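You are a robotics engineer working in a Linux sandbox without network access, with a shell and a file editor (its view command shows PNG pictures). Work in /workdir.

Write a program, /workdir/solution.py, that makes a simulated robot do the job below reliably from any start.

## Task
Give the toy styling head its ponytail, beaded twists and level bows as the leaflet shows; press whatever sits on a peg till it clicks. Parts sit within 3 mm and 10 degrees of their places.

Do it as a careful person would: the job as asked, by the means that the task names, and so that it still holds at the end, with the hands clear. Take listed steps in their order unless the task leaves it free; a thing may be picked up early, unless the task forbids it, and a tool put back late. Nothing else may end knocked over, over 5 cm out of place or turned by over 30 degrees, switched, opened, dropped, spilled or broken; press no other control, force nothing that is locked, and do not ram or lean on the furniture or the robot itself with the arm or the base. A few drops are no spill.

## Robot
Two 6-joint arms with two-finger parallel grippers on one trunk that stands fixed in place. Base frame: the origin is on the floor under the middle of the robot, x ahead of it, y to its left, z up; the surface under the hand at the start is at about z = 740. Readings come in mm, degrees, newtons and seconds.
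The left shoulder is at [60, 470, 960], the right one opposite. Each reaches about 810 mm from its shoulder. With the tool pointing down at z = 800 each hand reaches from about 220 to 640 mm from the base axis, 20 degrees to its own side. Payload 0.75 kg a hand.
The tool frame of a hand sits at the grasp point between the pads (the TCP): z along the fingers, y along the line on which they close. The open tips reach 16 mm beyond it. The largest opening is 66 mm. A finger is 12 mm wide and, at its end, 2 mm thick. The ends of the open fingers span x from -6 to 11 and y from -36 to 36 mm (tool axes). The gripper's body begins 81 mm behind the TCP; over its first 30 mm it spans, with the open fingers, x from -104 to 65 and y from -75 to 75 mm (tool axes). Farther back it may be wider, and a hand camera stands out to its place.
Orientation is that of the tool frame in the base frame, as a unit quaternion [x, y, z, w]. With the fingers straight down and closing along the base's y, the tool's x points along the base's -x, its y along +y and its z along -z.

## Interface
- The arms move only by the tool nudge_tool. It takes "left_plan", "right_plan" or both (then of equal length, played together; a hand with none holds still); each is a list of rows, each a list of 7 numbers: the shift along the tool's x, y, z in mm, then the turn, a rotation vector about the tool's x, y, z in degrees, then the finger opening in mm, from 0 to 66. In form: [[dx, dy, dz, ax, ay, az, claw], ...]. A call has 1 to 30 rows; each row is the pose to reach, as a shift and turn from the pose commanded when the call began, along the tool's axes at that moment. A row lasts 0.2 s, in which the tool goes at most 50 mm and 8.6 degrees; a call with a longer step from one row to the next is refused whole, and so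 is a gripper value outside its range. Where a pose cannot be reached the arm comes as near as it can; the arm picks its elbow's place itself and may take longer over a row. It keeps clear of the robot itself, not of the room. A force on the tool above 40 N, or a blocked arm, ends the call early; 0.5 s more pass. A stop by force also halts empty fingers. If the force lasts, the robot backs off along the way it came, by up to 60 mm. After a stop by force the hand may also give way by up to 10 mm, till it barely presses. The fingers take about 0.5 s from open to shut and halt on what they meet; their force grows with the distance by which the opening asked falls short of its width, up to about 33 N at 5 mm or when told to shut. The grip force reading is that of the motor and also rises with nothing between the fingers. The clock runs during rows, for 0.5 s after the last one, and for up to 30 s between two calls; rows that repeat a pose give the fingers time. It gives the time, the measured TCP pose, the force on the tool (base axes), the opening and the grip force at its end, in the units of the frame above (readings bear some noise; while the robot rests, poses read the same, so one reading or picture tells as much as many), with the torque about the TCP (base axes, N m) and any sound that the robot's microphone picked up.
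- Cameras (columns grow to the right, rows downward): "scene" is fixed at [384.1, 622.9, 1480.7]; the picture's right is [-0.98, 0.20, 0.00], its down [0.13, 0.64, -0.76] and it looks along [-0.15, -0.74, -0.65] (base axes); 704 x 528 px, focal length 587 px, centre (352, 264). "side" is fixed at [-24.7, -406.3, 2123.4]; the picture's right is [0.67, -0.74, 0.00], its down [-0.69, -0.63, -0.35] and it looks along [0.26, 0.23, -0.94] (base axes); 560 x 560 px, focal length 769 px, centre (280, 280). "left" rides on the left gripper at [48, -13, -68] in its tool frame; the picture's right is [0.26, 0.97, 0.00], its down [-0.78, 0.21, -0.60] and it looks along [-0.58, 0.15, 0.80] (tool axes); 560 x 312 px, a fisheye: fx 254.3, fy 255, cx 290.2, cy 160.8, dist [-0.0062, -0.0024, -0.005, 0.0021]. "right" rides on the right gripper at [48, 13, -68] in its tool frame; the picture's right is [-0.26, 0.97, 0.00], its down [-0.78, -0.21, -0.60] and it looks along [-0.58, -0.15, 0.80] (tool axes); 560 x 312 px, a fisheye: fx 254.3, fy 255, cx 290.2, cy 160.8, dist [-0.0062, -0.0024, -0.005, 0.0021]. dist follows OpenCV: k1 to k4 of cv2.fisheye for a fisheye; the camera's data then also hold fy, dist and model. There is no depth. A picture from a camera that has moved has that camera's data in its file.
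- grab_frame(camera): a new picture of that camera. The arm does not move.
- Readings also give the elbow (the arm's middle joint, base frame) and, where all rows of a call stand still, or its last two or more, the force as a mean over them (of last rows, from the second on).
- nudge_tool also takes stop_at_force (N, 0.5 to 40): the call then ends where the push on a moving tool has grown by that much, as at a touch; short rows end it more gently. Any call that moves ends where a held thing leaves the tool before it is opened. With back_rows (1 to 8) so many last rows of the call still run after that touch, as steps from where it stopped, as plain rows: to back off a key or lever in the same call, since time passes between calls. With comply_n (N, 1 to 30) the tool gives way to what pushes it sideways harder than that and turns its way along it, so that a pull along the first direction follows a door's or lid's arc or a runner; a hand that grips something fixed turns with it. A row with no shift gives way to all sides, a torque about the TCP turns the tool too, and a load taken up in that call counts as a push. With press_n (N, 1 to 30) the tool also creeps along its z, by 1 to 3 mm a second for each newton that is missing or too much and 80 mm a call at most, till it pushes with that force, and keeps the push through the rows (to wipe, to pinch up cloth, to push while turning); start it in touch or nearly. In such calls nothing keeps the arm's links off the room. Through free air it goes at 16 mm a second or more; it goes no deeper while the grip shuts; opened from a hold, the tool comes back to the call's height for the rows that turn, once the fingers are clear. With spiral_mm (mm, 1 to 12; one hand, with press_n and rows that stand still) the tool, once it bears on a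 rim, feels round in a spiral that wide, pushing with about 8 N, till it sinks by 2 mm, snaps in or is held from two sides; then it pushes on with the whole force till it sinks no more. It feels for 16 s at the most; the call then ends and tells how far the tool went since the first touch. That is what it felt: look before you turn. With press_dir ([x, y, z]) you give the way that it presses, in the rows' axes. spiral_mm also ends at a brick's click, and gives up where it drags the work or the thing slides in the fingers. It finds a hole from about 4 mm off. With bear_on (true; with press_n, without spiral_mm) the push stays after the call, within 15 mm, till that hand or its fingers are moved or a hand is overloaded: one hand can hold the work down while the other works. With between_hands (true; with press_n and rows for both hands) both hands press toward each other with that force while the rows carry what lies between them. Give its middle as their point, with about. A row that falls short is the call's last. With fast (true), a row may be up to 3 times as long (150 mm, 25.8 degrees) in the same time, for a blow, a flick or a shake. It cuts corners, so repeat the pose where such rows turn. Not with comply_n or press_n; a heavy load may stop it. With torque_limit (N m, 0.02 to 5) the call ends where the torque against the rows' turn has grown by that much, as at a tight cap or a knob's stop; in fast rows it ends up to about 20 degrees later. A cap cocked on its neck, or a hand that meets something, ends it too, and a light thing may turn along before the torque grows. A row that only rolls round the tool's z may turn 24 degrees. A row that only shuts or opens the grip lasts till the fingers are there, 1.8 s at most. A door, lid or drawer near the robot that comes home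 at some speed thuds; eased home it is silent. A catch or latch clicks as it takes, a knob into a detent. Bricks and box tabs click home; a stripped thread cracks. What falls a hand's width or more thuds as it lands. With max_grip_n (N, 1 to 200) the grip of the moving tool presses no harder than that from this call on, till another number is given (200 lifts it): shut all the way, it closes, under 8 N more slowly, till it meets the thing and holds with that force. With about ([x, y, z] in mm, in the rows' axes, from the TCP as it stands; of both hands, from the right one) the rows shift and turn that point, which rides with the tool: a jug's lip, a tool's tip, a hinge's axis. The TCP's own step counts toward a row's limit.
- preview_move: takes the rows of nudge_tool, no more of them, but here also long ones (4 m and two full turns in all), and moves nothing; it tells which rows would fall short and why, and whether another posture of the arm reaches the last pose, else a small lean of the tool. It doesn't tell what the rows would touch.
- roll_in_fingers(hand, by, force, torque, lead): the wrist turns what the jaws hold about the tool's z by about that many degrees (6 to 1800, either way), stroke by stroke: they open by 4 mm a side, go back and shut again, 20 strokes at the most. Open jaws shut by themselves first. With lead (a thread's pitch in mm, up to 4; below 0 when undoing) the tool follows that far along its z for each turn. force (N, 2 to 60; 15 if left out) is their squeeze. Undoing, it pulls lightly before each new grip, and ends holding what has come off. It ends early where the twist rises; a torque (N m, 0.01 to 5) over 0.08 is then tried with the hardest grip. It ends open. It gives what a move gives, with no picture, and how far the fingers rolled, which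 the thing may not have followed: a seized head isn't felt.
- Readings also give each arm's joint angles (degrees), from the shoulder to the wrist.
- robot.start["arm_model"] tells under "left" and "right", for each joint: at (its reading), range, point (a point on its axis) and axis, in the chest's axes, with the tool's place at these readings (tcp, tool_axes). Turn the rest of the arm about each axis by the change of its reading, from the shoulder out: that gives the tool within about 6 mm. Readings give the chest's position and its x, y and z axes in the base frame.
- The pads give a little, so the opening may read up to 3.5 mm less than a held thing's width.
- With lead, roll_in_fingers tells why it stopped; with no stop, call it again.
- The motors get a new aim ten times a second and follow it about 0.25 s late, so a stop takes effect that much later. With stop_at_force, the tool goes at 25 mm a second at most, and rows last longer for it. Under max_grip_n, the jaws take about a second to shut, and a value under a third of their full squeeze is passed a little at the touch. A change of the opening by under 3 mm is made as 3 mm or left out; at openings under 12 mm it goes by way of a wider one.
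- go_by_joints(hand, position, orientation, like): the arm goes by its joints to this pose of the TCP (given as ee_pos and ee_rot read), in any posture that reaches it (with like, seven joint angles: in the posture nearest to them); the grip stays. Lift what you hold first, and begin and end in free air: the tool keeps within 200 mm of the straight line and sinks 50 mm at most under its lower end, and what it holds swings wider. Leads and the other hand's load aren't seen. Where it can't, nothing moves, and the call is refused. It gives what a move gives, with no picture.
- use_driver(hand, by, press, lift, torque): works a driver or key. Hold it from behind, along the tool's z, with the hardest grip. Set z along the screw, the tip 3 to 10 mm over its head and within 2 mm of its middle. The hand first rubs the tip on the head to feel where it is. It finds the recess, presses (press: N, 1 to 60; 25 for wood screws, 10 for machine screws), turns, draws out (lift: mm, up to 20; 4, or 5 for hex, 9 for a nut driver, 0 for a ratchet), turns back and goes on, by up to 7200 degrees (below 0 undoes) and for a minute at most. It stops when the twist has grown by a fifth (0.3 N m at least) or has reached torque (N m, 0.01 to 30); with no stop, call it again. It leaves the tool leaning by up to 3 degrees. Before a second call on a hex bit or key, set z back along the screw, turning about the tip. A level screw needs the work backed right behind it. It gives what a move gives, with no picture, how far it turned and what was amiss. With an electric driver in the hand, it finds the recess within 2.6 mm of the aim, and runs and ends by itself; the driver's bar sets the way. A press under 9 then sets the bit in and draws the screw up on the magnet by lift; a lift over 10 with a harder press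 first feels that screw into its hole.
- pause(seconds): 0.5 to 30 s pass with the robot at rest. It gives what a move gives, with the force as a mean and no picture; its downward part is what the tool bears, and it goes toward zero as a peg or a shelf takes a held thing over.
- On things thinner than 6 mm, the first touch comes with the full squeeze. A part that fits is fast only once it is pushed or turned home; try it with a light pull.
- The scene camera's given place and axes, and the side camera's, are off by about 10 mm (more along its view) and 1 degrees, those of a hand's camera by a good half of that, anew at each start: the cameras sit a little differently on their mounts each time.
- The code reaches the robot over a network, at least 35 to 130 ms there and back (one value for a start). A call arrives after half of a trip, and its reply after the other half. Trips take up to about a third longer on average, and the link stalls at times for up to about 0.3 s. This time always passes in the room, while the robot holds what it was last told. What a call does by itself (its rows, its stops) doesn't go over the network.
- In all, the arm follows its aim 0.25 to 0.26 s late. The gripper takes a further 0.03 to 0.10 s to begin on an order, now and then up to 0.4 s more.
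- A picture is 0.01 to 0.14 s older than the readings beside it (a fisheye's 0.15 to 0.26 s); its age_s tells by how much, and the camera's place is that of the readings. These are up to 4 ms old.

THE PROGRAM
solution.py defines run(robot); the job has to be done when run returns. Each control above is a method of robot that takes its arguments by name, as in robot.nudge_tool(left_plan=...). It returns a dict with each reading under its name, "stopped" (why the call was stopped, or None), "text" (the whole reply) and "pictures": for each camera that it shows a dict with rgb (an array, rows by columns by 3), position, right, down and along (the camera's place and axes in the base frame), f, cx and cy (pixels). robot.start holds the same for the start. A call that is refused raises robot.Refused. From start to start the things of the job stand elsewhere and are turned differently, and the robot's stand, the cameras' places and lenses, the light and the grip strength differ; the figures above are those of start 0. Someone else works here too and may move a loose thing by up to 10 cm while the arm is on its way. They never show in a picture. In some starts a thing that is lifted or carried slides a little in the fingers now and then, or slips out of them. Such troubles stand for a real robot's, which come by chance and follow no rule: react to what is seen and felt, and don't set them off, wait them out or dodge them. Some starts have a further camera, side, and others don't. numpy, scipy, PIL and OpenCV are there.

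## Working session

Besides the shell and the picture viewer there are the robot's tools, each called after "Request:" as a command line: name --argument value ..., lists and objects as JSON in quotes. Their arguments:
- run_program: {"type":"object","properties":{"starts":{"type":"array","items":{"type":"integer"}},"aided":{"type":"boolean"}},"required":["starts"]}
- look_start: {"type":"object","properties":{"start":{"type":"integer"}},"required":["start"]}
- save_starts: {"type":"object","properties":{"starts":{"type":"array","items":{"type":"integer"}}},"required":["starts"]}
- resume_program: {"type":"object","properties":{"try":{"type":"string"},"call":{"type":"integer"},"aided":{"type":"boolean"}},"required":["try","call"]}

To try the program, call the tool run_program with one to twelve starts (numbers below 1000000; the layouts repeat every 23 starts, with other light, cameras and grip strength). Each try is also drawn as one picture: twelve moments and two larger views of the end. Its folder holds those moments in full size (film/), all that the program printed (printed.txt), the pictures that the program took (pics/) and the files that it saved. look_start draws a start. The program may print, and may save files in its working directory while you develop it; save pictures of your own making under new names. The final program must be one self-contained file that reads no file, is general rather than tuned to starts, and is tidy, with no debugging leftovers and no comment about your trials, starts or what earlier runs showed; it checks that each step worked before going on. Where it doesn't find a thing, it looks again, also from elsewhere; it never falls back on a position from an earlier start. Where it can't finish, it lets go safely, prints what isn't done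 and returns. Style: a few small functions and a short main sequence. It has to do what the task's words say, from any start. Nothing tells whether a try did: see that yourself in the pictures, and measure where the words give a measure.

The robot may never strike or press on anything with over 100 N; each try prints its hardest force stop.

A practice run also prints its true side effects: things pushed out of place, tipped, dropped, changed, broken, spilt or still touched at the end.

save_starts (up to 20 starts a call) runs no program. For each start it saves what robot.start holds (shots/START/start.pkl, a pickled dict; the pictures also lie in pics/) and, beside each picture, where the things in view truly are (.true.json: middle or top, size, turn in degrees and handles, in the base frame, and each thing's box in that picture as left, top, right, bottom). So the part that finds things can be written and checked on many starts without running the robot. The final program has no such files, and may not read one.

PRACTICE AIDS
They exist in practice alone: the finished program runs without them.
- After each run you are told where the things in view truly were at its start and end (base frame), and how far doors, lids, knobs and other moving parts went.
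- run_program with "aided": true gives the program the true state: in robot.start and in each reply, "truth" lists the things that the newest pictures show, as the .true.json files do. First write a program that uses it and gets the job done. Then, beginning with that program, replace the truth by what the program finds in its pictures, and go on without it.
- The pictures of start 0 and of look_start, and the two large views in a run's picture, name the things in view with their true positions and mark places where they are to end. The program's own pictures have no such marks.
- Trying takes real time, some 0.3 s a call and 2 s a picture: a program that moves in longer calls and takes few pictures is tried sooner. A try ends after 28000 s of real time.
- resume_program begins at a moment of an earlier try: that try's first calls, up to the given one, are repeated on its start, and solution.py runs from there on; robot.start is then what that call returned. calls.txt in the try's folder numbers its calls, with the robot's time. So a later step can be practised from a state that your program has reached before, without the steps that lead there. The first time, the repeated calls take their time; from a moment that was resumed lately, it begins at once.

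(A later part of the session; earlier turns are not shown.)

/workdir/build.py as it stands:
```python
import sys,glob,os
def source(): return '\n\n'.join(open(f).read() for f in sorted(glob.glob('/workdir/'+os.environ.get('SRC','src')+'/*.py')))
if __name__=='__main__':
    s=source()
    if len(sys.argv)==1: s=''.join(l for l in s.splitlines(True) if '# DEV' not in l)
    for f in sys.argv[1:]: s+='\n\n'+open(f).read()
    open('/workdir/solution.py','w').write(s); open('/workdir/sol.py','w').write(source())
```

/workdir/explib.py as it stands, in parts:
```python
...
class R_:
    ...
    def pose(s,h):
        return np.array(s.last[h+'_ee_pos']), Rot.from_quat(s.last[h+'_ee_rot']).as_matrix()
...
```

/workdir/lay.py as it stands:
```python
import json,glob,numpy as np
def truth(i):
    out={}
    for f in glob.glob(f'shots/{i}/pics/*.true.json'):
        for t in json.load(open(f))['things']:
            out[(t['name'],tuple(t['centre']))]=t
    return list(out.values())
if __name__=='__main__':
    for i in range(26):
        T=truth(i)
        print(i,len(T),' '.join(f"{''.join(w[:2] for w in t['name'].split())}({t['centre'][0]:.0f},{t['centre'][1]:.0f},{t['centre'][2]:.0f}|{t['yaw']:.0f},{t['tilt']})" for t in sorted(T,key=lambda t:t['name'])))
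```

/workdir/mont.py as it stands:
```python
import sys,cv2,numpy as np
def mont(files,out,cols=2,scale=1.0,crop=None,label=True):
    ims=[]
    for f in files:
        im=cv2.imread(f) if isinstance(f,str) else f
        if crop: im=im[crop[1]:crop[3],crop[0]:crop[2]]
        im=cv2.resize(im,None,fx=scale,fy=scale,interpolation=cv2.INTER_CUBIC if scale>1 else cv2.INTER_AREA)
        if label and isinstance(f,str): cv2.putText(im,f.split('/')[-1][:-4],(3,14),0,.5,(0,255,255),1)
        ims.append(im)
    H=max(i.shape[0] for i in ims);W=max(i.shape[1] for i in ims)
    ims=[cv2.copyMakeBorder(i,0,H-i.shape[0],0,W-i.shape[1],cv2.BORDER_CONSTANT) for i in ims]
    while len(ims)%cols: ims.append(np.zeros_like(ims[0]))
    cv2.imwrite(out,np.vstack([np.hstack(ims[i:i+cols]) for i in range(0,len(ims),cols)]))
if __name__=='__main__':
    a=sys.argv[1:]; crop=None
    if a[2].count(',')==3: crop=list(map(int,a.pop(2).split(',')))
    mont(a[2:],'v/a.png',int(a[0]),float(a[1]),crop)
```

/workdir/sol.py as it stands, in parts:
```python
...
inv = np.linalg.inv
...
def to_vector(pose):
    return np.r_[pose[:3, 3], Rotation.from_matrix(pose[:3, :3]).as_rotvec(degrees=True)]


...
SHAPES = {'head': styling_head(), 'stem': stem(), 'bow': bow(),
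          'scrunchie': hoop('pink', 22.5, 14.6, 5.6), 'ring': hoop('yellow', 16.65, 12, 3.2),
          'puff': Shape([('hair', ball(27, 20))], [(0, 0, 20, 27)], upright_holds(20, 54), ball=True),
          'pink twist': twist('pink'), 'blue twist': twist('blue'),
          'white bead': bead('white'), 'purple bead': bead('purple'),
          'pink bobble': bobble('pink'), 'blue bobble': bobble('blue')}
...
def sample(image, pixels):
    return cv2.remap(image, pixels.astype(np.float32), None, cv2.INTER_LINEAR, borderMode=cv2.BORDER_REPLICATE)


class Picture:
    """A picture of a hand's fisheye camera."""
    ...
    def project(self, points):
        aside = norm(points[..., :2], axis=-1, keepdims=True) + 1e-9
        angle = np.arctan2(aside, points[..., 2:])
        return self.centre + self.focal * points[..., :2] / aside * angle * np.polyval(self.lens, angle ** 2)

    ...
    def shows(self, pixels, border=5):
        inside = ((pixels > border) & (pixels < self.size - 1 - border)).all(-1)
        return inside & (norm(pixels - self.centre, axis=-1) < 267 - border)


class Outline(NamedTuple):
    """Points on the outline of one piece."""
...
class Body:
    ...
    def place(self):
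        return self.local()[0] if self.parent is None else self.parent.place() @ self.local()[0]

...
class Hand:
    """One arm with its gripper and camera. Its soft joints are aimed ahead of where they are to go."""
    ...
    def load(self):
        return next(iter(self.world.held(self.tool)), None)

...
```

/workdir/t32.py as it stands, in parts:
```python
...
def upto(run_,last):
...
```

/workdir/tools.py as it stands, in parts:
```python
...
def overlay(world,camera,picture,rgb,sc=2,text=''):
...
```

```bash
cd /workdir && cp solution.py final_024.py && python3 build.py dev.py && cat t32.py t33.py t44.py t6.py | head -90
```

```text
from tools import *
import io,contextlib
# replay up to a call and keep the world
def upto(run_,last):
    r=Replay(run_,last); keep={}
    _i=Hand.__init__
    def init(s,*a): _i(s,*a); keep[s.name]=s
    Hand.__init__=init
    try:
        with contextlib.redirect_stdout(io.StringIO()): run(r)
    except End: pass
    Hand.__init__=_i
    return r,keep['left'].world,keep
from t32 import *
# crops of one part in each picture: run name first last
name=sys.argv[2].replace('_',' '); _l=Hand.look; ims=[]
def look(s,*a):
    _l(s,*a); r=s.robot
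    for p in s.world.parts:
      if p.name==name and p.known and r.n>=int(sys.argv[3]):
        pic=Picture(dict(r.log[r.n][2]['pictures'][s.name],rgb=r.rgb)); u=pic.project((inv(s.camera.place())@p.place()@[0,0,15,1])[:3])
        if pic.shows(u):
            im=overlay(s.world,s.camera,pic,r.rgb,3); im=cv2.getRectSubPix(im,(280,280),tuple(map(float,u*3)))
            cv2.putText(im,f'{r.n} {p.fit or 0:.2f} v{p.in_view:.2f} {np.degrees(np.arctan2(p.pose[1,2],p.pose[0,2])):.0f}',(3,16),0,.6,(0,0,255),2); ims.append(im)
Hand.look=look
upto(sys.argv[1],int(sys.argv[4])); mont(ims[:30],'v/a.png',6,.9)
from tools import *
try: run(Replay(sys.argv[1],int(sys.argv[2])))
except End: pass
from tools import *
import io,contextlib
# usage: t6.py script run first last [cols scale]  -> overlays of pictures with call numbers in range
exec(open(sys.argv[1]).read()); _l=Hand.look
def look(s,*a):
    _l(s,*a)
    if r.n>=int(sys.argv[3]): ims.append(overlay(s.world,s.camera,Picture(dict(r.log[r.n][2]['pictures'][s.name],rgb=r.rgb)),r.rgb,text=str(r.n)))
Hand.look=look
r=Replay(sys.argv[2],int(sys.argv[4])); ims=[]
try:
    with contextlib.redirect_stdout(io.StringIO()): run(r)
except End: pass
mont(ims,'v/a.png',int((sys.argv+[3])[5]),float((sys.argv+[.5,.5])[6]))
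```

Request:
run_program --starts '[168402,586446,252230,608393,948991]' --aided false

```text
start 168402: the program ran to its end; ended at 1070 s after 587 calls; force stops 0; side effects: none; picture: runs/025_start168402/film.png
truly, at the start (base frame, mm): pink toy scrunchie middle [333.0, -322.0, 747.0], turned 170.0 degrees; yellow ponytail ring middle [416.0, 5.0, 746.0], turned 72.0 degrees; white hair bead middle [325.0, -256.0, 748.0], turned 148.0 degrees; purple hair bead middle [349.0, -18.0, 748.0], turned -24.0 degrees; white hair bead middle [554.0, -227.0, 748.0], turned -134.0 degrees; purple hair bead middle [329.0, -414.0, 748.0], turned 77.0 degrees; ponytail stem middle [275.0, 52.0, 751.0], turned -158.0 degrees; curly hair puff middle [279.0, -177.0, 763.0], turned 55.0 degrees; pink banded hair twist middle [388.0, 101.0, 750.0], turned -139.0 degrees; pink ball bobble middle [279.0, -66.0, 751.0], turned -139.0 degrees; blue banded hair twist middle [443.0, -364.0, 750.0], turned -170.0 degrees; blue ball bobble middle [501.0, -458.0, 751.0], turned -107.0 degrees; green toy bow middle [502.0, -45.0, 748.0], turned -175.0 degrees; green toy bow middle [490.0, -290.0, 748.0], turned 153.0 degrees
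truly, at the end (base frame, mm): pink toy scrunchie middle [428.0, -151.0, 916.0], turned -85.0 degrees; yellow ponytail ring middle [428.0, -151.0, 930.0], turned 12.0 degrees; white hair bead middle [439.0, -214.0, 899.0], turned -121.0 degrees; purple hair bead middle [441.0, -77.0, 909.0], turned 133.0 degrees; white hair bead middle [440.0, -88.0, 899.0], turned -142.0 degrees; purple hair bead middle [441.0, -225.0, 909.0], turned 123.0 degrees; ponytail stem middle [428.0, -151.0, 928.0], turned 60.0 degrees; curly hair puff middle [428.0, -151.0, 968.0], turned 100.0 degrees; pink banded hair twist middle [440.0, -85.0, 903.0], turned 170.0 degrees; pink ball bobble middle [444.0, -61.0, 924.0], turned -2.0 degrees; blue banded hair twist middle [440.0, -217.0, 903.0], turned -170.0 degrees; blue ball bobble middle [444.0, -241.0, 924.0], turned -3.0 degrees; green toy bow middle [502.0, -45.0, 748.0], turned -175.0 degrees; green toy bow middle [380.0, -118.0, 879.0], turned -128.0 degrees; floral chest drawer middle [398.0, 447.0, 780.0], turned -87.0 degrees; gold drawer knob middle [303.0, 467.0, 749.0], turned -90.0 degrees
Not done: bow. The bow: it is nowhere to be seen, or out of reach. calls 587 real 897 cpu 102

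start 586446: the program ran to its end; ended at 973 s after 540 calls; force stops 0; side effects: none; picture: runs/025_start586446/film.png
truly, at the start (base frame, mm): pink toy scrunchie middle [223.0, -234.0, 747.0], turned -162.0 degrees; yellow ponytail ring middle [265.0, -126.0, 746.0], turned 174.0 degrees; white hair bead middle [246.0, -408.0, 748.0], turned -167.0 degrees; purple hair bead middle [315.0, 29.0, 748.0], turned -31.0 degrees; white hair bead middle [211.0, 116.0, 748.0], turned 6.0 degrees; purple hair bead middle [349.0, -315.0, 748.0], turned -13.0 degrees; ponytail stem middle [445.0, 93.0, 751.0], turned 50.0 degrees; curly hair puff middle [444.0, -282.0, 763.0], turned -163.0 degrees; pink banded hair twist middle [319.0, -216.0, 750.0], turned -44.0 degrees; pink ball bobble middle [448.0, 12.0, 751.0], turned -122.0 degrees; blue banded hair twist middle [281.0, -312.0, 750.0], turned -72.0 degrees; blue ball bobble middle [453.0, -70.0, 751.0], turned 163.0 degrees; green toy bow middle [301.0, -25.0, 748.0], turned -29.0 degrees; green toy bow middle [457.0, -178.0, 748.0], turned -102.0 degrees; leaflet middle [637.0, -226.0, 873.0], turned -90.0 degrees
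truly, at the end (base frame, mm): pink toy scrunchie middle [378.0, -101.0, 916.0], turned 153.0 degrees; yellow ponytail ring middle [378.0, -100.0, 930.0], turned -95.0 degrees; white hair bead middle [389.0, -164.0, 899.0], turned -124.0 degrees; purple hair bead middle [391.0, -27.0, 909.0], turned 171.0 degrees; white hair bead middle [390.0, -38.0, 899.0], turned -112.0 degrees; purple hair bead middle [391.0, -175.0, 909.0], turned 20.0 degrees; ponytail stem middle [378.0, -101.0, 928.0], turned 99.0 degrees; curly hair puff middle [378.0, -101.0, 968.0], turned -73.0 degrees; pink banded hair twist middle [390.0, -35.0, 903.0], turned -180.0 degrees; pink ball bobble middle [394.0, -11.0, 924.0], turned 10.0 degrees; blue banded hair twist middle [390.0, -167.0, 903.0], turned -59.0 degrees; blue ball bobble middle [394.0, -191.0, 924.0], turned 155.0 degrees; green toy bow middle [330.0, -68.0, 879.0], turned 52.0 degrees; green toy bow middle [330.0, -134.0, 879.0], turned -51.0 degrees; slotted parts rack middle [453.0, 572.0, 747.0], turned -90.0 degrees; white two-by-two brick middle [307.0, -664.0, 752.0], turned 86.0 degrees
calls 540 real 933 cpu 185

start 252230: the program ran to its end; ended at 961 s after 560 calls; force stops 0; side effects: none; picture: runs/025_start252230/film.png
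truly, at the start (base frame, mm): pink toy scrunchie middle [429.0, -286.0, 747.0], turned 30.0 degrees; yellow ponytail ring middle [586.0, 168.0, 746.0], turned 82.0 degrees; white hair bead middle [529.0, -310.0, 748.0], turned 121.0 degrees; purple hair bead middle [425.0, -226.0, 748.0], turned 92.0 degrees; white hair bead middle [567.0, -166.0, 748.0], turned 109.0 degrees; purple hair bead middle [342.0, -117.0, 748.0], turned -164.0 degrees; ponytail stem middle [568.0, 93.0, 751.0], turned 12.0 degrees; curly hair puff middle [521.0, -234.0, 763.0], turned -122.0 degrees; pink banded hair twist middle [359.0, 219.0, 750.0], turned -103.0 degrees; pink ball bobble middle [513.0, 103.0, 751.0], turned -27.0 degrees; blue banded hair twist middle [304.0, -344.0, 750.0], turned -10.0 degrees; blue ball bobble middle [596.0, -59.0, 751.0], turned 43.0 degrees; green toy bow middle [360.0, -205.0, 748.0], turned 4.0 degrees; green toy bow middle [448.0, -356.0, 748.0], turned 52.0 degrees
truly, at the end (base frame, mm): pink toy scrunchie middle [478.0, -50.0, 916.0], turned -165.0 degrees; yellow ponytail ring middle [478.0, -52.0, 930.0], turned 37.0 degrees; white hair bead middle [489.0, -114.0, 899.0], turned -108.0 degrees; purple hair bead middle [491.0, -125.0, 909.0], turned -179.0 degrees; white hair bead middle [489.0, 12.0, 899.0], turned -152.0 degrees; purple hair bead middle [491.0, 23.0, 909.0], turned -72.0 degrees; ponytail stem middle [478.0, -51.0, 928.0], turned -2.0 degrees; curly hair puff middle [478.0, -51.0, 968.0], turned 177.0 degrees; pink banded hair twist middle [490.0, 15.0, 903.0], turned 171.0 degrees; pink ball bobble middle [494.0, 39.0, 924.0], turned 110.0 degrees; blue banded hair twist middle [490.0, -117.0, 903.0], turned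 -138.0 degrees; blue ball bobble middle [494.0, -141.0, 924.0], turned -136.0 degrees; green toy bow middle [430.0, -84.0, 879.0], turned -52.0 degrees; green toy bow middle [430.0, -18.0, 879.0], turned 52.0 degrees; floral chest drawer middle [448.0, 547.0, 780.0], turned -87.0 degrees; gold drawer knob middle [353.0, 567.0, 749.0], turned -90.0 degrees
calls 560 real 878 cpu 82

start 608393: the program ran to its end; ended at 857 s after 486 calls; force stops 0; side effects: none; picture: runs/025_start608393/film.png
truly, at the start (base frame, mm): pink toy scrunchie middle [290.0, -184.0, 747.0], turned -172.0 degrees; yellow ponytail ring middle [402.0, 77.0, 746.0], turned 51.0 degrees; white hair bead middle [531.0, -117.0, 748.0], turned -66.0 degrees; purple hair bead middle [329.0, 107.0, 748.0], turned -18.0 degrees; white hair bead middle [395.0, 132.0, 748.0], turned 77.0 degrees; purple hair bead middle [401.0, -215.0, 748.0], turned -166.0 degrees; ponytail stem middle [472.0, 156.0, 751.0], turned 19.0 degrees; curly hair puff middle [499.0, -224.0, 763.0], turned 39.0 degrees; pink banded hair twist middle [288.0, -112.0, 750.0], turned -87.0 degrees; pink ball bobble middle [461.0, 95.0, 751.0], turned -140.0 degrees; blue banded hair twist middle [406.0, -169.0, 750.0], turned -15.0 degrees; blue ball bobble middle [353.0, -276.0, 751.0], turned -153.0 degrees; green toy bow middle [248.0, 82.0, 748.0], turned 67.0 degrees; green toy bow middle [458.0, -320.0, 748.0], turned -179.0 degrees
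truly, at the end (base frame, mm): pink toy scrunchie middle [429.0, -51.0, 916.0], turned 8.0 degrees; yellow ponytail ring middle [428.0, -52.0, 930.0], turned 97.0 degrees; white hair bead middle [439.0, -114.0, 899.0], turned 129.0 degrees; purple hair bead middle [441.0, 24.0, 909.0], turned -141.0 degrees; white hair bead middle [439.0, 12.0, 899.0], turned -38.0 degrees; purple hair bead middle [441.0, -125.0, 909.0], turned -83.0 degrees; ponytail stem middle [428.0, -51.0, 928.0], turned -15.0 degrees; curly hair puff middle [428.0, -51.0, 968.0], turned -65.0 degrees; pink banded hair twist middle [440.0, 15.0, 903.0], turned 162.0 degrees; pink ball bobble middle [444.0, 39.0, 924.0], turned 35.0 degrees; blue banded hair twist middle [440.0, -116.0, 903.0], turned -57.0 degrees; blue ball bobble middle [444.0, -141.0, 924.0], turned -107.0 degrees; green toy bow middle [380.0, -18.0, 879.0], turned -128.0 degrees; green toy bow middle [380.0, -84.0, 879.0], turned 128.0 degrees; floral chest drawer middle [398.0, 547.0, 780.0], turned -87.0 degrees; gold drawer knob middle [303.0, 567.0, 749.0], turned -90.0 degrees
calls 486 real 847 cpu 143

start 948991: the program ran to its end; ended at 1107 s after 663 calls; force stops 0; side effects: none; picture: runs/025_start948991/film.png
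truly, at the start (base frame, mm): pink toy scrunchie middle [309.0, -151.0, 747.0], turned -171.0 degrees; yellow ponytail ring middle [298.0, 46.0, 746.0], turned 151.0 degrees; white hair bead middle [338.0, -260.0, 748.0], turned 3.0 degrees; purple hair bead middle [265.0, -282.0, 748.0], turned -87.0 degrees; white hair bead middle [365.0, 35.0, 748.0], turned -130.0 degrees; purple hair bead middle [462.0, 7.0, 748.0], turned -87.0 degrees; ponytail stem middle [497.0, -280.0, 751.0], turned -96.0 degrees; curly hair puff middle [263.0, -422.0, 763.0], turned 128.0 degrees; pink banded hair twist middle [399.0, -54.0, 750.0], turned -171.0 degrees; pink ball bobble middle [468.0, 101.0, 751.0], turned -108.0 degrees; blue banded hair twist middle [411.0, -414.0, 750.0], turned 24.0 degrees; blue ball bobble middle [322.0, -88.0, 751.0], turned -15.0 degrees; green toy bow middle [534.0, -226.0, 748.0], turned -131.0 degrees; green toy bow middle [430.0, -335.0, 748.0], turned 21.0 degrees; floral chest drawer middle [398.0, 447.0, 780.0], turned -87.0 degrees; floral chest drawer middle [398.0, 537.0, 780.0], turned -95.0 degrees
truly, at the end (base frame, mm): pink toy scrunchie middle [429.0, -151.0, 916.0], turned -155.0 degrees; yellow ponytail ring middle [428.0, -151.0, 930.0], turned 1.0 degrees; white hair bead middle [439.0, -214.0, 899.0], turned 110.0 degrees; purple hair bead middle [441.0, -225.0, 909.0], turned -87.0 degrees; white hair bead middle [440.0, -88.0, 899.0], turned 16.0 degrees; purple hair bead middle [441.0, -77.0, 909.0], turned -41.0 degrees; ponytail stem middle [428.0, -151.0, 928.0], turned 46.0 degrees; curly hair puff middle [428.0, -151.0, 968.0], turned 52.0 degrees; pink banded hair twist middle [440.0, -85.0, 903.0],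 turned 172.0 degrees; pink ball bobble middle [444.0, -61.0, 924.0], turned -127.0 degrees; blue banded hair twist middle [440.0, -217.0, 903.0], turned -81.0 degrees; blue ball bobble middle [444.0, -241.0, 924.0], turned 5.0 degrees; green toy bow middle [380.0, -184.0, 879.0], turned -53.0 degrees; green toy bow middle [380.0, -118.0, 879.0], turned 52.0 degrees; floral chest drawer middle [398.0, 447.0, 780.0], turned -87.0 degrees; slotted parts rack middle [503.0, 522.0, 747.0], turned -90.0 degrees
calls 663 real 1163 cpu 90
```

```bash
cd /workdir && (head -3 runs/025_start168402/notes.txt; tail -9 runs/025_start168402/notes.txt) | cut -c1-500; for s in 586446 252230 608393 948991; do echo == $s; grep -v '^   ' runs/025_start$s/notes.txt | cut -c1-120; done
```

```text
easel [ 166. -126.] missing ['bow']
stem left 1.4 tilt 90  # 97
   at [ 0.3 -0.7 -0.5] fit 0.82 gap -0.8 held 0.74 [-0.7 -0.2  0.3] [ 0.  1. -0.]
blue bobble right 0.2 tilt 28  # 431
   at [-0.2  1.1 -0.7] fit 1.00 gap -0.5 held 1.00 [-0.  -0.1  0.3] [-0.  0.  0.]
   fit 1.00 0.00 lined -0.1,-0.6,11.7 (-0.9,-1.3,8.1 X-0.9,-1.3,8.0 (-0.8,0.4,7.1 X-0.6,0.3,6.9 q0.3,0.6,1.0 down -0.6,0.1,1.0 15N(17) -0.0,-0.2,-0.5 tool [0.3 0.3 0.2]
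   left 1.00 1.00 [ 0.  -0.   0.   0.1  0.1  0. ]
bow right 1.6 tilt 20  # 459
   at [-0.1  1.3  0.7] fit 0.95 gap -0.3 held 0.93 [-0.2 -0.1  1.1] [-0. -8.  0.]
   fit 0.98 0.51 lined -0.1,0.2,11.7 (2.1,0.3,10.1 X2.0,0.6,10.1 (0.4,0.6,9.5 X1.3,0.8,9.5 (-1.3,-0.7,8.4 X-1.6,-0.3,8.2 (3.9,-0.1,9.8 X4.0,0.0,9.7 (-1.2,0.5,8.6 X-1.3,0.7,8.4 (2.3,-1.1,9.7 X2.3,-1.0,9.6 (1.5,1.6,9.3 X1.7,1.7,9.2 down -1.6,-0.6,3.8 34N(26) -1.8,0.7,0.2 tool [-1.1  0.4 -1.3]
   left 0.97 0.97 [-0.  -0.1  0.1 -0.1 -0.5 -0.5]
Not done: bow. The bow: it is nowhere to be seen, or out of reach.
== 586446
easel [ 163. -126.] missing []
stem left 2.1 tilt 90  # 22
stem: the part is no longer where it was
stem left 4.6 tilt -120 relay # 38
stem left 0.9 tilt 60  # 54
scrunchie right 0.3 tilt 28  # 95
ring right 6.0 tilt -14  # 124
puff right 0.2 tilt 28  # 150
pink twist right 3.0 tilt 50  # 175
pink twist: the part is no longer where it was
pink twist right 7.2 tilt -120 relay # 179
pink twist: the part is no longer where it was
pink twist right 3.8 tilt -50  # 181
blue twist right 1.9 tilt 50  # 215
blue twist: the part is no longer where it was
blue twist right 2.6 tilt 60  # 220
blue twist: the part is no longer where it was
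blue twist right 2.7 tilt -50  # 223
white bead left 0.2 tilt 28  # 250
white bead right 0.3 tilt 20  # 293
white bead: the part is no longer where it was
white bead right 0.2 tilt 20  # 310
purple bead left 0.3 tilt 20  # 348
purple bead right 0.2 tilt 28  # 373
pink bobble left 0.3 tilt 28  # 397
blue bobble left 19.2 tilt -53 relay # 425
blue bobble right 0.5 tilt 10  # 442
bow left 7.5 tilt -50 relay # 470
bow left 0.9 tilt 20  # 489
bow right 12.0 tilt -28  # 510
== 252230
easel [ 163. -120.] missing []
stem left 4.7 tilt -120 relay # 33
stem left 1.0 tilt 75  # 51
scrunchie right 0.4 tilt 28  # 85
ring left 2.8 tilt 36  # 112
puff right 0.4 tilt 28  # 138
pink twist left 1.8 tilt 50  # 165
pink twist: the part is no longer where it was
pink twist left 2.1 tilt 50  # 170
pink twist: the part is no longer where it was
pink twist left 2.4 tilt 75  # 173
blue twist right 2.0 tilt 50  # 214
white bead right 3.7 tilt -14 relay # 249
white bead left 0.5 tilt 28  # 268
white bead right 0.3 tilt 20  # 305
purple bead left 0.8 tilt 28  # 333
purple bead right 0.2 tilt 20  # 361
pink bobble left 0.4 tilt 28  # 391
blue bobble right 11.5 tilt -51 relay # 418
blue bobble right 0.3 tilt 28  # 440
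bow right 4.6 tilt 0 relay # 493
bow left 1.4 tilt 28  # 511
bow right 1.3 tilt 28  # 535
== 608393
easel [ 163. -120.] missing []
stem left 1.2 tilt 90  # 22
scrunchie right 0.4 tilt 28  # 58
ring left 1.9 tilt 36  # 87
puff right 0.3 tilt 28  # 116
pink twist right 5.4 tilt 90 relay # 143
pink twist left 2.4 tilt 60  # 161
# 168 nudge None left hand out of reach, approached as far as the arm can: row 3 (row 3: the arm would meet the robot's 
# 170 nudge None left hand out of reach, approached as far as the arm can: row 2 (row 2: the arm would meet the robot's 
# 172 nudge None left hand out of reach, approached as far as the arm can: row 2 (row 2: the arm would meet the robot's 
# 175 nudge None left hand out of reach, approached as far as the arm can: row 1 (row 1: the arm would meet the robot's 
blue twist right 5.9 tilt 52  # 206
white bead left 0.3 tilt 20  # 235
white bead right 0.4 tilt 28  # 265
purple bead left 0.3 tilt 28  # 311
purple bead right 0.2 tilt 20  # 340
pink bobble left 0.3 tilt 28  # 369
blue bobble right 0.1 tilt 28  # 403
bow left 2.2 tilt 10  # 438
bow right 1.5 tilt 28  # 463
== 948991
easel [ 163. -120.] missing []
stem right 0.7 tilt 90  # 29
scrunchie right 0.3 tilt 28  # 58
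ring right 0.9 tilt 20  # 83
puff right 0.1 tilt 28  # 112
pink twist right 6.8 tilt 52  # 134
blue twist right 2.2 tilt -50  # 165
white bead left 0.6 tilt 28  # 197
white bead right 0.3 tilt 28  # 229
purple bead left 0.7 tilt 28  # 255
purple bead right 0.2 tilt 28  # 282
pink bobble left 0.4 tilt 28  # 308
pink bobble: the part does not go onto its pin
pink bobble left 0.3 tilt 28  # 426
blue bobble right 0.2 tilt 28  # 453
blue bobble: the part does not go onto its pin
blue bobble right 0.5 tilt 10  # 556
bow right 1.1 tilt 0  # 593
bow right 10.1 tilt 0 relay # 615
bow right 2.3 tilt 28  # 633
```

```bash
cd /workdir && cat > t45.py <<'EOF'
from t32 import *
# crops round a true place in each picture: run x y first last name
at=np.array([float(sys.argv[2]),float(sys.argv[3]),748,1]); name=sys.argv[6].replace('_',' '); _l=Hand.look; ims=[]
def look(s,*a):
    _l(s,*a); r=s.robot
    if r.n<int(sys.argv[4]) or s.load: return
    pic=Picture(dict(r.log[r.n][2]['pictures'][s.name],rgb=r.rgb)); u=pic.project((inv(s.camera.place())@at)[:3])
    if pic.shows(u):
        im=overlay(s.world,s.camera,pic,r.rgb,2); im=cv2.getRectSubPix(im,(150,150),tuple(map(float,u*2)))
        m=cv2.getRectSubPix(cv2.resize((255*np.clip(pic.maps[SHAPES[name].pieces[0][0]],0,1)).astype(np.uint8),None,fx=2,fy=2),(150,150),tuple(map(float,u*2)))
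        cv2.putText(im,f'{r.n}',(3,16),0,.6,(0,0,255),2); ims.append(np.hstack([im,cv2.cvtColor(m,cv2.COLOR_GRAY2BGR)]))
        print(r.n,[(p.known,p.pose[:2,3].round(),p.fit and round(float(p.fit),2)) for p in s.world.parts if p.name==name],file=sys.stderr)
Hand.look=look
upto(sys.argv[1],int(sys.argv[5])); mont(ims[:30],'v/a.png',5,1)
EOF
python3 t45.py 25:168402 502 -45 0 100 bow
```

```text
4 [(False, array([0., 0.]), None), (False, array([0., 0.]), None)]
7 [(False, array([0., 0.]), None), (False, array([0., 0.]), None)]
9 [(False, array([0., 0.]), None), (False, array([0., 0.]), None)]
13 [(False, array([0., 0.]), None), (False, array([0., 0.]), None)]
16 [(False, array([0., 0.]), None), (False, array([0., 0.]), None)]
19 [(False, array([0., 0.]), None), (False, array([0., 0.]), None)]
22 [(False, array([0., 0.]), None), (False, array([0., 0.]), None)]
25 [(False, array([0., 0.]), None), (False, array([0., 0.]), None)]
27 [(False, array([0., 0.]), None), (False, array([0., 0.]), None)]
31 [(False, array([0., 0.]), None), (False, array([0., 0.]), None)]
34 [(True, array([ 490., -295.]), 0.82), (False, array([0., 0.]), None)]
37 [(True, array([ 488., -297.]), 0.95), (False, array([0., 0.]), None)]
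39 [(True, array([ 488., -295.]), 0.88), (False, array([0., 0.]), None)]
41 [(np.True_, array([ 488., -294.]), 0.72), (False, array([0., 0.]), None)]
43 [(np.True_, array([ 488., -294.]), None), (False, array([0., 0.]), None)]
46 [(np.True_, array([ 489., -295.]), None), (False, array([0., 0.]), None)]
48 [(np.True_, array([ 489., -295.]), None), (False, array([0., 0.]), None)]
50 [(np.True_, array([ 489., -295.]), None), (False, array([0., 0.]), None)]
53 [(np.True_, array([ 489., -295.]), 0.94), (False, array([0., 0.]), None)]
55 [(np.True_, array([ 489., -294.]), 0.82), (False, array([0., 0.]), None)]
57 [(np.True_, array([ 488., -294.]), None), (False, array([0., 0.]), None)]
60 [(np.True_, array([ 489., -295.]), None), (False, array([0., 0.]), None)]
63 [(np.True_, array([ 489., -295.]), None), (False, array([0., 0.]), None)]
65 [(np.True_, array([ 489., -295.]), None), (False, array([0., 0.]), None)]
67 [(np.True_, array([ 489., -295.]), None), (False, array([0., 0.]), None)]
73 [(np.True_, array([ 489., -295.]), None), (False, array([0., 0.]), None)]
76 [(np.True_, array([ 489., -295.]), None), (False, array([0., 0.]), None)]
78 [(np.True_, array([ 489., -295.]), 0.93), (False, array([0., 0.]), None)]
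80 [(np.True_, array([ 489., -295.]), 0.86), (False, array([0., 0.]), None)]
86 [(np.True_, array([ 489., -295.]), None), (False, array([0., 0.]), None)]
88 [(np.True_, array([ 489., -295.]), None), (False, array([0., 0.]), None)]
90 [(np.True_, array([ 489., -295.]), 0.4), (False, array([0., 0.]), None)]
93 [(np.True_, array([ 489., -295.]), 0.93), (False, array([0., 0.]), None)]
95 [(np.True_, array([ 489., -295.]), 0.81), (False, array([0., 0.]), None)]
97 [(np.True_, array([ 489., -295.]), 0.84), (False, array([0., 0.]), None)]
100 [(np.True_, array([ 489., -295.]), None), (False, array([0., 0.]), None)]
```

View /workdir/v/a.png

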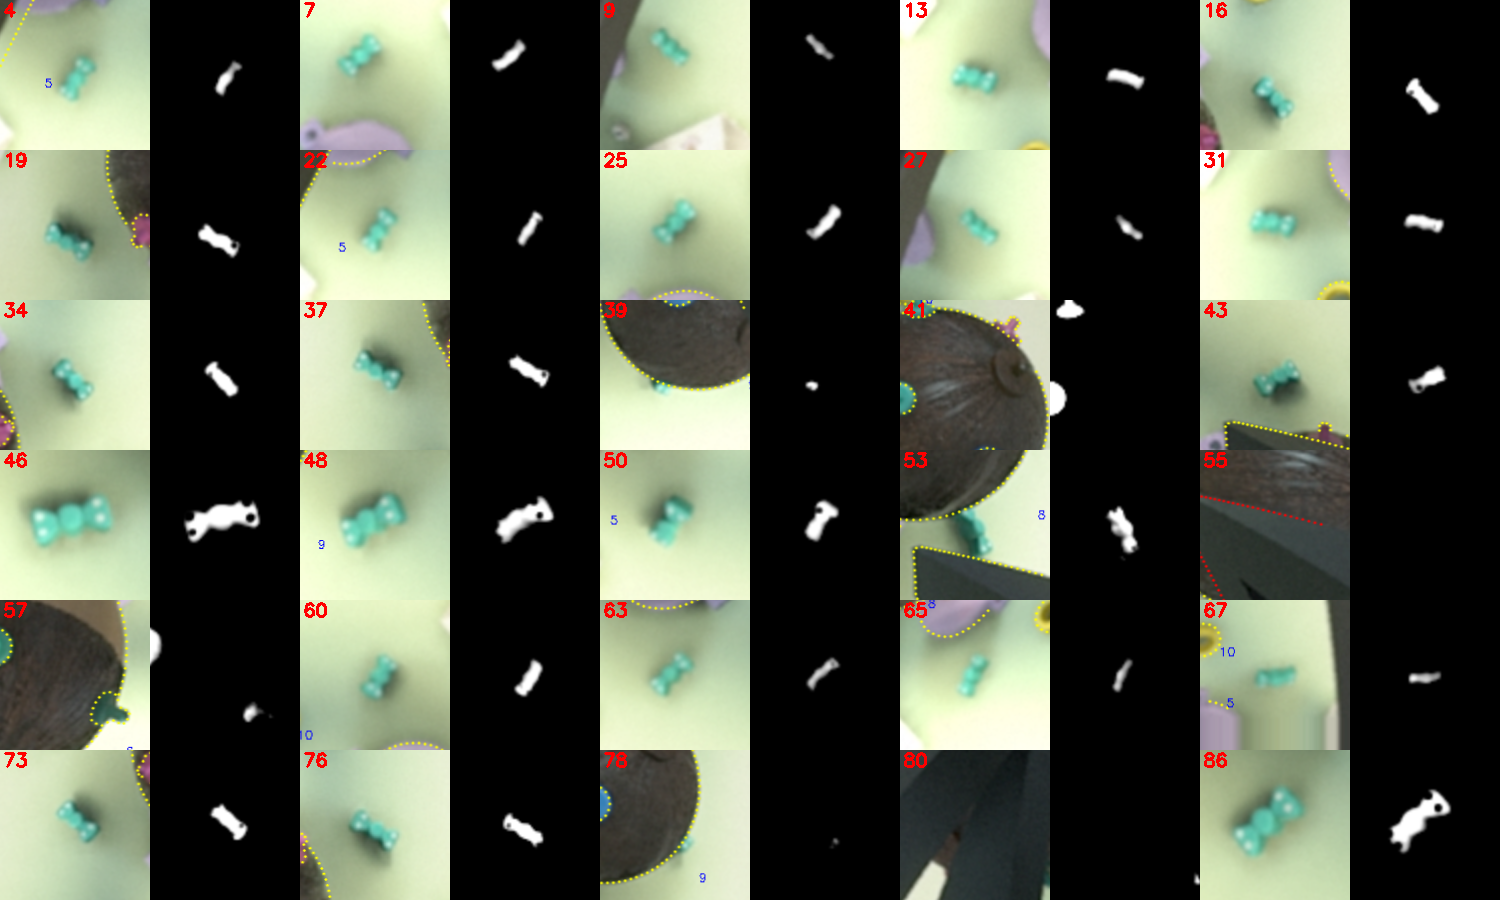

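```bash
cd /workdir && cat mkds.py evds.py; ls ds | wc -l; ls ds | head -50 | tr '\n' ' '; du -sh ds; cat t29.py; ls runs | awk -F_ '{print $1}' | uniq -c | tr '\n' ' '; df -h . | tail -1
```

```text
from t32 import *
# dataset of final outlines for each picture of a run
_l=Hand.look; out=[]
def look(s,*a):
    _l(s,*a); r=s.robot; w=s.world
    meta=r.log[r.n][2]['pictures'][s.name]
    pic=Picture(dict(meta,rgb=r.rgb))
    O,_=w.view(s.camera,pic,[(b,b.place()) for b in w.things if b.known])
    out.append(dict(n=r.n,file=r.files[r.n],meta=meta,eye=s.camera.place(),bodies=[(b.name,b.parent and b.parent.name,b.fit,b.in_view,b.place(),[tuple(o) for o in os_]) for b,os_ in O.items()]))
Hand.look=look
upto(sys.argv[1],10**6); pickle.dump(out,open('ds/'+sys.argv[1].replace(':','_')+'.pkl','wb')); print(sys.argv[1],len(out))
from tools import *
import collections
old={}; exec('import cv2,numpy as np\nfrom typing import NamedTuple\n'+open('src_022/c_vision.py').read(),old)
def fits(pic,bodies):
    return [best_shift(pic,[Outline(*o) for o in b[5]],np.eye(2)*.1)[1] for b in bodies]
rows=[]
for f in sys.argv[1:]:
    D=pickle.load(open(f,'rb')); R=collections.defaultdict(list); bs=[]
    for e in D:
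        rgb=cv2.imread(e['file'])[...,::-1].copy(); burnt=(rgb.max(2)>250).mean(); bs.append(burnt)
        B=[b for b in e['bodies'] if sum(len(o[2]) for o in b[5])>=12 and b[3]>.5]
        pic=Picture(dict(e['meta'],rgb=rgb)); a=fits(pic,B); pic.maps=old['colour_maps'](rgb); o=fits(pic,B)
        for b,x,y in zip(B,o,a): R[b[0]].append((x,y)); rows.append((f,e['n'],e['file'],b[0],b[1],x,y,np.concatenate([k[2] for k in b[5]]).mean(0),b[3]))
    print(f[3:-4],f'burnt {np.mean(bs):.2f}',*[f'{k[:2]+k.split()[-1][:2]} {np.mean(v,0)[0]*100:.0f}{(np.mean(v,0)[1]-np.mean(v,0)[0])*100:+.0f}' for k,v in sorted(R.items())])
pickle.dump(rows,open('ds/rows.pk','wb'))
21
20_35.pkl 20_41.pkl 20_42.pkl 20_43.pkl 20_56.pkl 20_61.pkl 20_63.pkl 20_68.pkl 22_26.pkl 22_46.pkl 22_49.pkl 22_51.pkl 22_52.pkl 22_60.pkl 22_64.pkl a.log b.log ev.txt rows.pk w26.pk w49.pk 37M	ds
from tools import *
import t19
for run in sys.argv[1:]:
    r,w,bad,ims,n=t19.passive(run); e=inv(w.head.pose)@w.easel()@turn('y',-28.5); v=w.easel_votes
    print(run,r.no%23,n,'pics',e[:2,3].round(),round(to_vector(e)[5]),'true',EASEL[r.no%23],'votes',v.max().round(),'head yaw',to_vector(w.head.pose)[5].round(1),'missing',[b.name for b in w.missing()],*bad,flush=True)
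      1 003       1 004       1 005       1 006       1 007       1 008      12 009       1 010       1 011       1 012       1 013       1 014       4 015       1 016       4 017       6 018      12 019      12 020       1 021       8 022       4 023      12 024       5 025 /dev/vda        252G  3.3G   78G   5% /
```

```bash
cd /workdir && (for s in 168402 586446 252230; do python3 mkds.py 25:$s; done > ds/a.log 2>&1 &  for s in 608393 948991; do python3 mkds.py 25:$s; done > ds/b.log 2>&1; wait); cat ds/a.log ds/b.log
```

```text
25:168402 174
25:586446 155
25:252230 150
25:608393 123
25:948991 160
```

```bash
cd /workdir && cat > t46.py <<'EOF'
from tools import *
import collections
# inside / outside colours along outlines, by run and colour
def hsv(c): return cv2.cvtColor(np.float32(c).reshape(1,-1,3),cv2.COLOR_RGB2HSV)[0]
out={}
for f in sorted(glob.glob('ds/2*.pkl')):
    D=pickle.load(open(f,'rb')); R=collections.defaultdict(list)
    for e in D:
        rgb=cv2.GaussianBlur(cv2.imread(e['file'])[...,::-1].astype(np.float32),(0,0),.7)
        for b in e['bodies']:
            if (b[2] or 0)<.5: continue
            for o in b[5]:
                o=Outline(*o); i,u=(sample(rgb,(o.pixels+k*o.probe*o.normals)[None])[0] for k in (-1,1))
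                R[b[0],o.colour,b[1] is None].append(np.c_[i,u,np.full(len(i),o.probe)])
    out[f[3:-4]]={k:np.concatenate(v) for k,v in R.items()}
pickle.dump(out,open('ds/col.pk','wb'))
for f,R in out.items():
    a=R['bow','green',True]; a=a[a[:,6]<2.5]; i,u=hsv(a[:,:3]),hsv(a[:,3:6]); fg=R['finger','dark',False][:,:3].mean(0)
    print(f.ljust(10),'bow hue',np.percentile(i[:,0],[10,50,90]).round(),'sat',np.percentile(i[:,1],[10,50]).round(2),'mat hue',np.percentile(u[:,0],[10,50,95]).round(),'sat',np.percentile(u[:,1],[50,95]).round(2),'finger',(fg/fg[1]).round(2))
EOF
python3 t46.py
```

```text
20_35      bow hue [165. 172. 176.] sat [0.42 0.54] mat hue [145. 152. 161.] sat [0.25 0.32] finger [0.81 1.   0.98]
20_41      bow hue [168. 174. 181.] sat [0.37 0.5 ] mat hue [143. 154. 178.] sat [0.25 0.32] finger [0.84 1.   1.01]
20_42      bow hue [165. 170. 173.] sat [0.38 0.53] mat hue [131. 139. 154.] sat [0.27 0.38] finger [0.86 1.   0.94]
20_43      bow hue [163. 171. 177.] sat [0.39 0.55] mat hue [145. 153. 163.] sat [0.28 0.34] finger [0.81 1.   0.97]
20_56      bow hue [172. 177. 179.] sat [0.42 0.52] mat hue [151. 158. 165.] sat [0.26 0.32] finger [0.83 1.   1.02]
20_61      bow hue [162. 168. 175.] sat [0.35 0.53] mat hue [133. 143. 166.] sat [0.25 0.35] finger [0.81 1.   0.94]
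20_63      bow hue [167. 173. 177.] sat [0.4  0.52] mat hue [143. 153. 169.] sat [0.24 0.32] finger [0.83 1.   1.  ]
20_68      bow hue [171. 176. 179.] sat [0.41 0.55] mat hue [149. 154. 162.] sat [0.28 0.34] finger [0.81 1.   1.01]
22_26      bow hue [164. 172. 175.] sat [0.36 0.5 ] mat hue [141. 148. 161.] sat [0.24 0.3 ] finger [0.85 1.   0.97]
22_46      bow hue [168. 175. 179.] sat [0.41 0.54] mat hue [149. 154. 162.] sat [0.26 0.32] finger [0.82 1.   1.  ]
22_49      bow hue [169. 176. 179.] sat [0.37 0.51] mat hue [150. 157. 169.] sat [0.25 0.31] finger [0.84 1.   1.03]
22_51      bow hue [164. 177. 180.] sat [0.38 0.53] mat hue [150. 158. 166.] sat [0.23 0.3 ] finger [0.82 1.   1.01]
22_52      bow hue [160. 170. 174.] sat [0.37 0.5 ] mat hue [136. 143. 174.] sat [0.23 0.33] finger [0.89 1.   0.95]
22_60      bow hue [163. 172. 176.] sat [0.38 0.53] mat hue [137. 145. 159.] sat [0.24 0.33] finger [0.83 1.   0.96]
22_64      bow hue [169. 176. 178.] sat [0.38 0.51] mat hue [152. 158. 166.] sat [0.27 0.34] finger [0.8  1.   1.02]
25_168402  bow hue [163. 168. 173.] sat [0.41 0.57] mat hue [128. 141. 153.] sat [0.3  0.44] finger [0.9  1.   0.85]
25_252230  bow hue [163. 172. 179.] sat [0.41 0.51] mat hue [147. 155. 170.] sat [0.24 0.33] finger [0.81 1.   0.99]
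25_586446  bow hue [168. 174. 180.] sat [0.37 0.53] mat hue [148. 156. 178.] sat [0.28 0.37] finger [0.79 1.   0.99]
25_608393  bow hue [163. 172. 180.] sat [0.38 0.52] mat hue [141. 152. 168.] sat [0.25 0.33] finger [0.83 1.   1.  ]
25_948991  bow hue [160. 172. 177.] sat [0.39 0.53] mat hue [132. 148. 158.] sat [0.28 0.37] finger [0.82 1.   0.95]
```

```bash
cd /workdir && cat > t47.py <<'EOF'
from tools import *
D=pickle.load(open('ds/25_168402.pkl','rb'))
for e in D:
    if e['n'] in (7,13,34,46,86):
        rgb=cv2.imread(e['file'])[...,::-1].copy(); pic=Picture(dict(e['meta'],rgb=rgb)); u=pic.project((inv(e['eye'])@[502,-45,748,1])[:3])
        m=pic.maps['green']; x,y=u.astype(int); yy,xx=np.nonzero(m[y-25:y+25,x-25:x+25]>.5); x,y=int(xx.mean())+x-25,int(yy.mean())+y-25
        s=cv2.GaussianBlur(rgb.astype(np.float32),(0,0),.7); h=cv2.cvtColor(s,cv2.COLOR_RGB2HSV); sl=np.s_[y-10:y+11,x]
        print(e['n'],e['file'][-14:]); print(' hue',h[sl][:,0].round()); print(' sat',(h[sl][:,1]*100).round()); print(' val',h[sl][:,2].round()); print(' map',(m[sl]*100).round())
        r,g,b=s[sl].T; print(' b-r',((b-r)/g*100).round()); print(' g-r',((g-r)/g*100).round())
EOF
python3 t47.py
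```

```text
7 s/009_left.png
 hue [ 94. 100. 107. 115. 126. 136. 146. 153. 158. 161. 162. 163. 163. 163. 161. 157. 149. 137. 122. 109. 101.]
 sat [26. 26. 26. 25. 27. 34. 43. 51. 54. 56. 57. 58. 58. 57. 55. 51. 42. 32. 25. 26. 27.]
 val [227. 221. 214. 209. 204. 195. 187. 190. 207. 222. 228. 226. 219. 205. 182. 157. 142. 139. 142. 144. 146.]
 map [  0.   0.   0.   0.   0.   0.   0.   0.  51.  88. 100. 100. 100. 100.  88.  38.   0.   0.   0.   0.   0.]
 b-r [-11.  -9.  -6.  -2.   3.   9.  18.  28.  35.  38.  40.  42.  41.  40.  38.  31.  20.   9.   1.  -5.  -9.]
 g-r [15. 17. 20. 23. 27. 34. 43. 51. 54. 56. 57. 58. 58. 57. 55. 51. 42. 32. 25. 21. 19.]
13 s/016_left.png
 hue [ 85.  86.  88.  95. 112. 139. 154. 160. 163. 163. 163. 161. 159. 156. 151. 142. 125. 104.  93.  89.  88.]
 sat [29. 29. 29. 29. 27. 34. 45. 52. 56. 58. 59. 59. 59. 57. 51. 40. 28. 26. 26. 26. 27.]
 val [184. 170. 157. 147. 143. 148. 166. 186. 202. 211. 215. 211. 201. 192. 186. 187. 194. 201. 206. 209. 210.]
 map [  0.   0.   0.   0.   0.   0.   0.  78. 100. 100. 100.  92.  67.  31.   0.   0.   0.   0.   0.   0.   0.]
 b-r [-17. -17. -15. -12.  -4.  11.  25.  35.  40.  42.  42.  41.  39.  35.  27.  15.   2.  -7. -12. -14. -14.]
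 g-r [12. 12. 14. 17. 24. 34. 45. 52. 56. 58. 59. 59. 59. 57. 51. 40. 28. 19. 14. 13. 12.]
34 /044_right.png
 hue [114. 127. 137. 142. 145. 151. 158. 162. 166. 168. 168. 168. 168. 167. 164. 159. 149. 134. 118. 108. 102.]
 sat [21. 23. 26. 27. 29. 35. 45. 54. 58. 59. 59. 59. 59. 57. 54. 51. 44. 33. 26. 26. 26.]
 val [195. 193. 191. 191. 190. 183. 174. 174. 185. 194. 192. 185. 174. 158. 132.  99.  76.  73.  83.  94. 104.]
 map [  0.   0.   0.   0.   0.   0.  44. 100. 100. 100. 100. 100. 100. 100. 100.  63.   0.   0.   0.   0.   0.]
 b-r [-2.  3.  7. 10. 12. 18. 28. 38. 44. 47. 48. 48. 47. 44. 39. 33. 21.  8. -1. -5. -8.]
 g-r [19. 23. 26. 27. 29. 35. 45. 54. 58. 59. 59. 59. 59. 57. 54. 51. 44. 33. 25. 21. 18.]
46 s/060_left.png
 hue [102. 116. 139. 154. 161. 164. 165. 165. 165. 164. 164. 164. 163. 163. 161. 160. 157. 154. 148. 139. 123.]
 sat [29. 28. 37. 47. 53. 56. 58. 60. 61. 62. 62. 61. 61. 60. 59. 58. 57. 54. 48. 38. 28.]
 val [ 92.  89.  94. 113. 143. 173. 191. 199. 202. 203. 205. 208. 213. 219. 221. 217. 207. 196. 190. 188. 189.]
 map [  0.   0.   0.   1.  86. 100. 100. 100. 100. 100. 100. 100. 100. 100.  93.  71.  40.   0.   0.   0.   0.]
 b-r [-9. -2. 12. 27. 36. 41. 43. 45. 45. 45. 46. 45. 44. 42. 41. 38. 35. 30. 23. 12.  1.]
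 g-r [21. 26. 37. 47. 53. 56. 58. 60. 61. 62. 62. 61. 61. 60. 59. 58. 57. 54. 48. 38. 28.]
86 s/110_left.png
 hue [118. 129. 139. 149. 156. 161. 164. 164. 164. 164. 164. 164. 164. 164. 164. 163. 161. 158. 153. 145. 134.]
 sat [28. 32. 38. 46. 53. 57. 59. 59. 60. 61. 61. 62. 62. 61. 61. 59. 57. 54. 49. 42. 36.]
 val [ 77.  75.  76.  81.  96. 120. 146. 167. 178. 183. 185. 184. 185. 187. 190. 190. 186. 175. 161. 148. 139.]
 map [  0.   0.   0.   0.  31.  93. 100. 100. 100. 100. 100. 100. 100. 100. 100. 100.  91.  53.   0.   0.   0.]
 b-r [-1.  5. 12. 22. 32. 40. 43. 44. 44. 45. 45. 45. 45. 45. 44. 42. 39. 34. 27. 17.  8.]
 g-r [27. 32. 38. 46. 53. 57. 59. 59. 60. 61. 61. 62. 62. 61. 61. 59. 57. 54. 49. 42. 36.]
```

```bash
cd /workdir && cat > t48.py <<'EOF'
from t32 import *
# why approach gave up
_a=approach; _l=Hand.look; ims=[]; cur={}
def look(s,*a):
    _l(s,*a); r=s.robot
    if a and a[0] is cur.get('part'):
        p=a[0]; pic=Picture(dict(r.log[r.n][2]['pictures'][s.name],rgb=r.rgb)); u=pic.project((inv(s.camera.place())@cur['pose']@[0,0,15,1])[:3])
        im=overlay(s.world,s.camera,pic,r.rgb,2); im=cv2.getRectSubPix(im,(360,360),tuple(map(float,u*2))); cv2.putText(im,f'{r.n} {p.fit or 0:.2f}',(3,16),0,.6,(0,0,255),2); cur['im']=im
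Hand.look=look
def approach(hand,part,take):
    cur.update(part=part,pose=part.pose)
    try: _a(hand,part,take)
    except Setback as e:
        print(hand.robot.n,part.name,e,'known',part.known,'fit',part.fit,'change',to_vector(inv(cur['pose']@take.tool)@part.pose@take.tool).round(),'from',cur['pose'][:3,3].round(),cur['pose'][:3,2],'to',part.pose[:3,3].round(),part.pose[:3,2],file=sys.stderr); ims.append(cur['im']); raise
import tools; tools.approach=approach
for a in sys.argv[1:]: upto(*[f(x) for f,x in zip((str,int),a.split(','))])
mont(ims,'v/a.png',4,1)
EOF
python3 t48.py 25:586446,312 25:252230,180
```

```text
26 stem the part is no longer where it was known False fit 0.0 change [-0. -0.  0. -0. -0. -0.] from [427. 108. 753.] [ 0.77 -0.64 -0.09] to [427. 108. 753.] [ 0.77 -0.64 -0.09]
179 pink twist the part is no longer where it was known True fit 0.744005 change [ -10.   -0.    8. -123.    1. -123.] from [ 299. -196.  750.] [ 0.72 -0.69  0.  ] to [ 312. -210.  753.] [-0.64  0.75 -0.18]
181 pink twist the part is no longer where it was known True fit 0.8027911 change [  1.  -5.   2.  72.  35. 155.] from [ 312. -210.  753.] [-0.64  0.75 -0.18] to [ 300. -196.  750.] [ 0.72 -0.69 -0.  ]
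220 blue twist the part is no longer where it was known True fit 0.75229794 change [  -9.    0.    7. -126.   -0. -125.] from [ 275. -284.  750.] [ 0.31 -0.95 -0.  ] to [ 281. -304.  753.] [-0.27  0.95 -0.18]
223 blue twist the part is no longer where it was known True fit 0.94611436 change [ -6.  -1.   5. 103.  17. 143.] from [ 281. -304.  753.] [-0.27  0.95 -0.18] to [ 275. -284.  750.] [ 0.32 -0.95 -0.  ]
295 white bead the part is no longer where it was known False fit 0.0 change [ 0.  0.  0.  0. -0.  0.] from [ 238. -219.  740.] [ 0. -0.  1.] to [ 238. -219.  740.] [ 0. -0.  1.]
170 pink twist the part is no longer where it was known True fit 0.67053455 change [ -9.  -0.   7. 124.  -1. 124.] from [361. 249. 750.] [-0.23 -0.97  0.  ] to [358. 229. 753.] [ 0.14  0.97 -0.18]
173 pink twist the part is no longer where it was known True fit 0.94381297 change [  -5.   -1.    6. -124.    1. -123.] from [358. 229. 753.] [ 0.14  0.97 -0.18] to [361. 251. 750.] [-0.23 -0.97 -0.  ]
```

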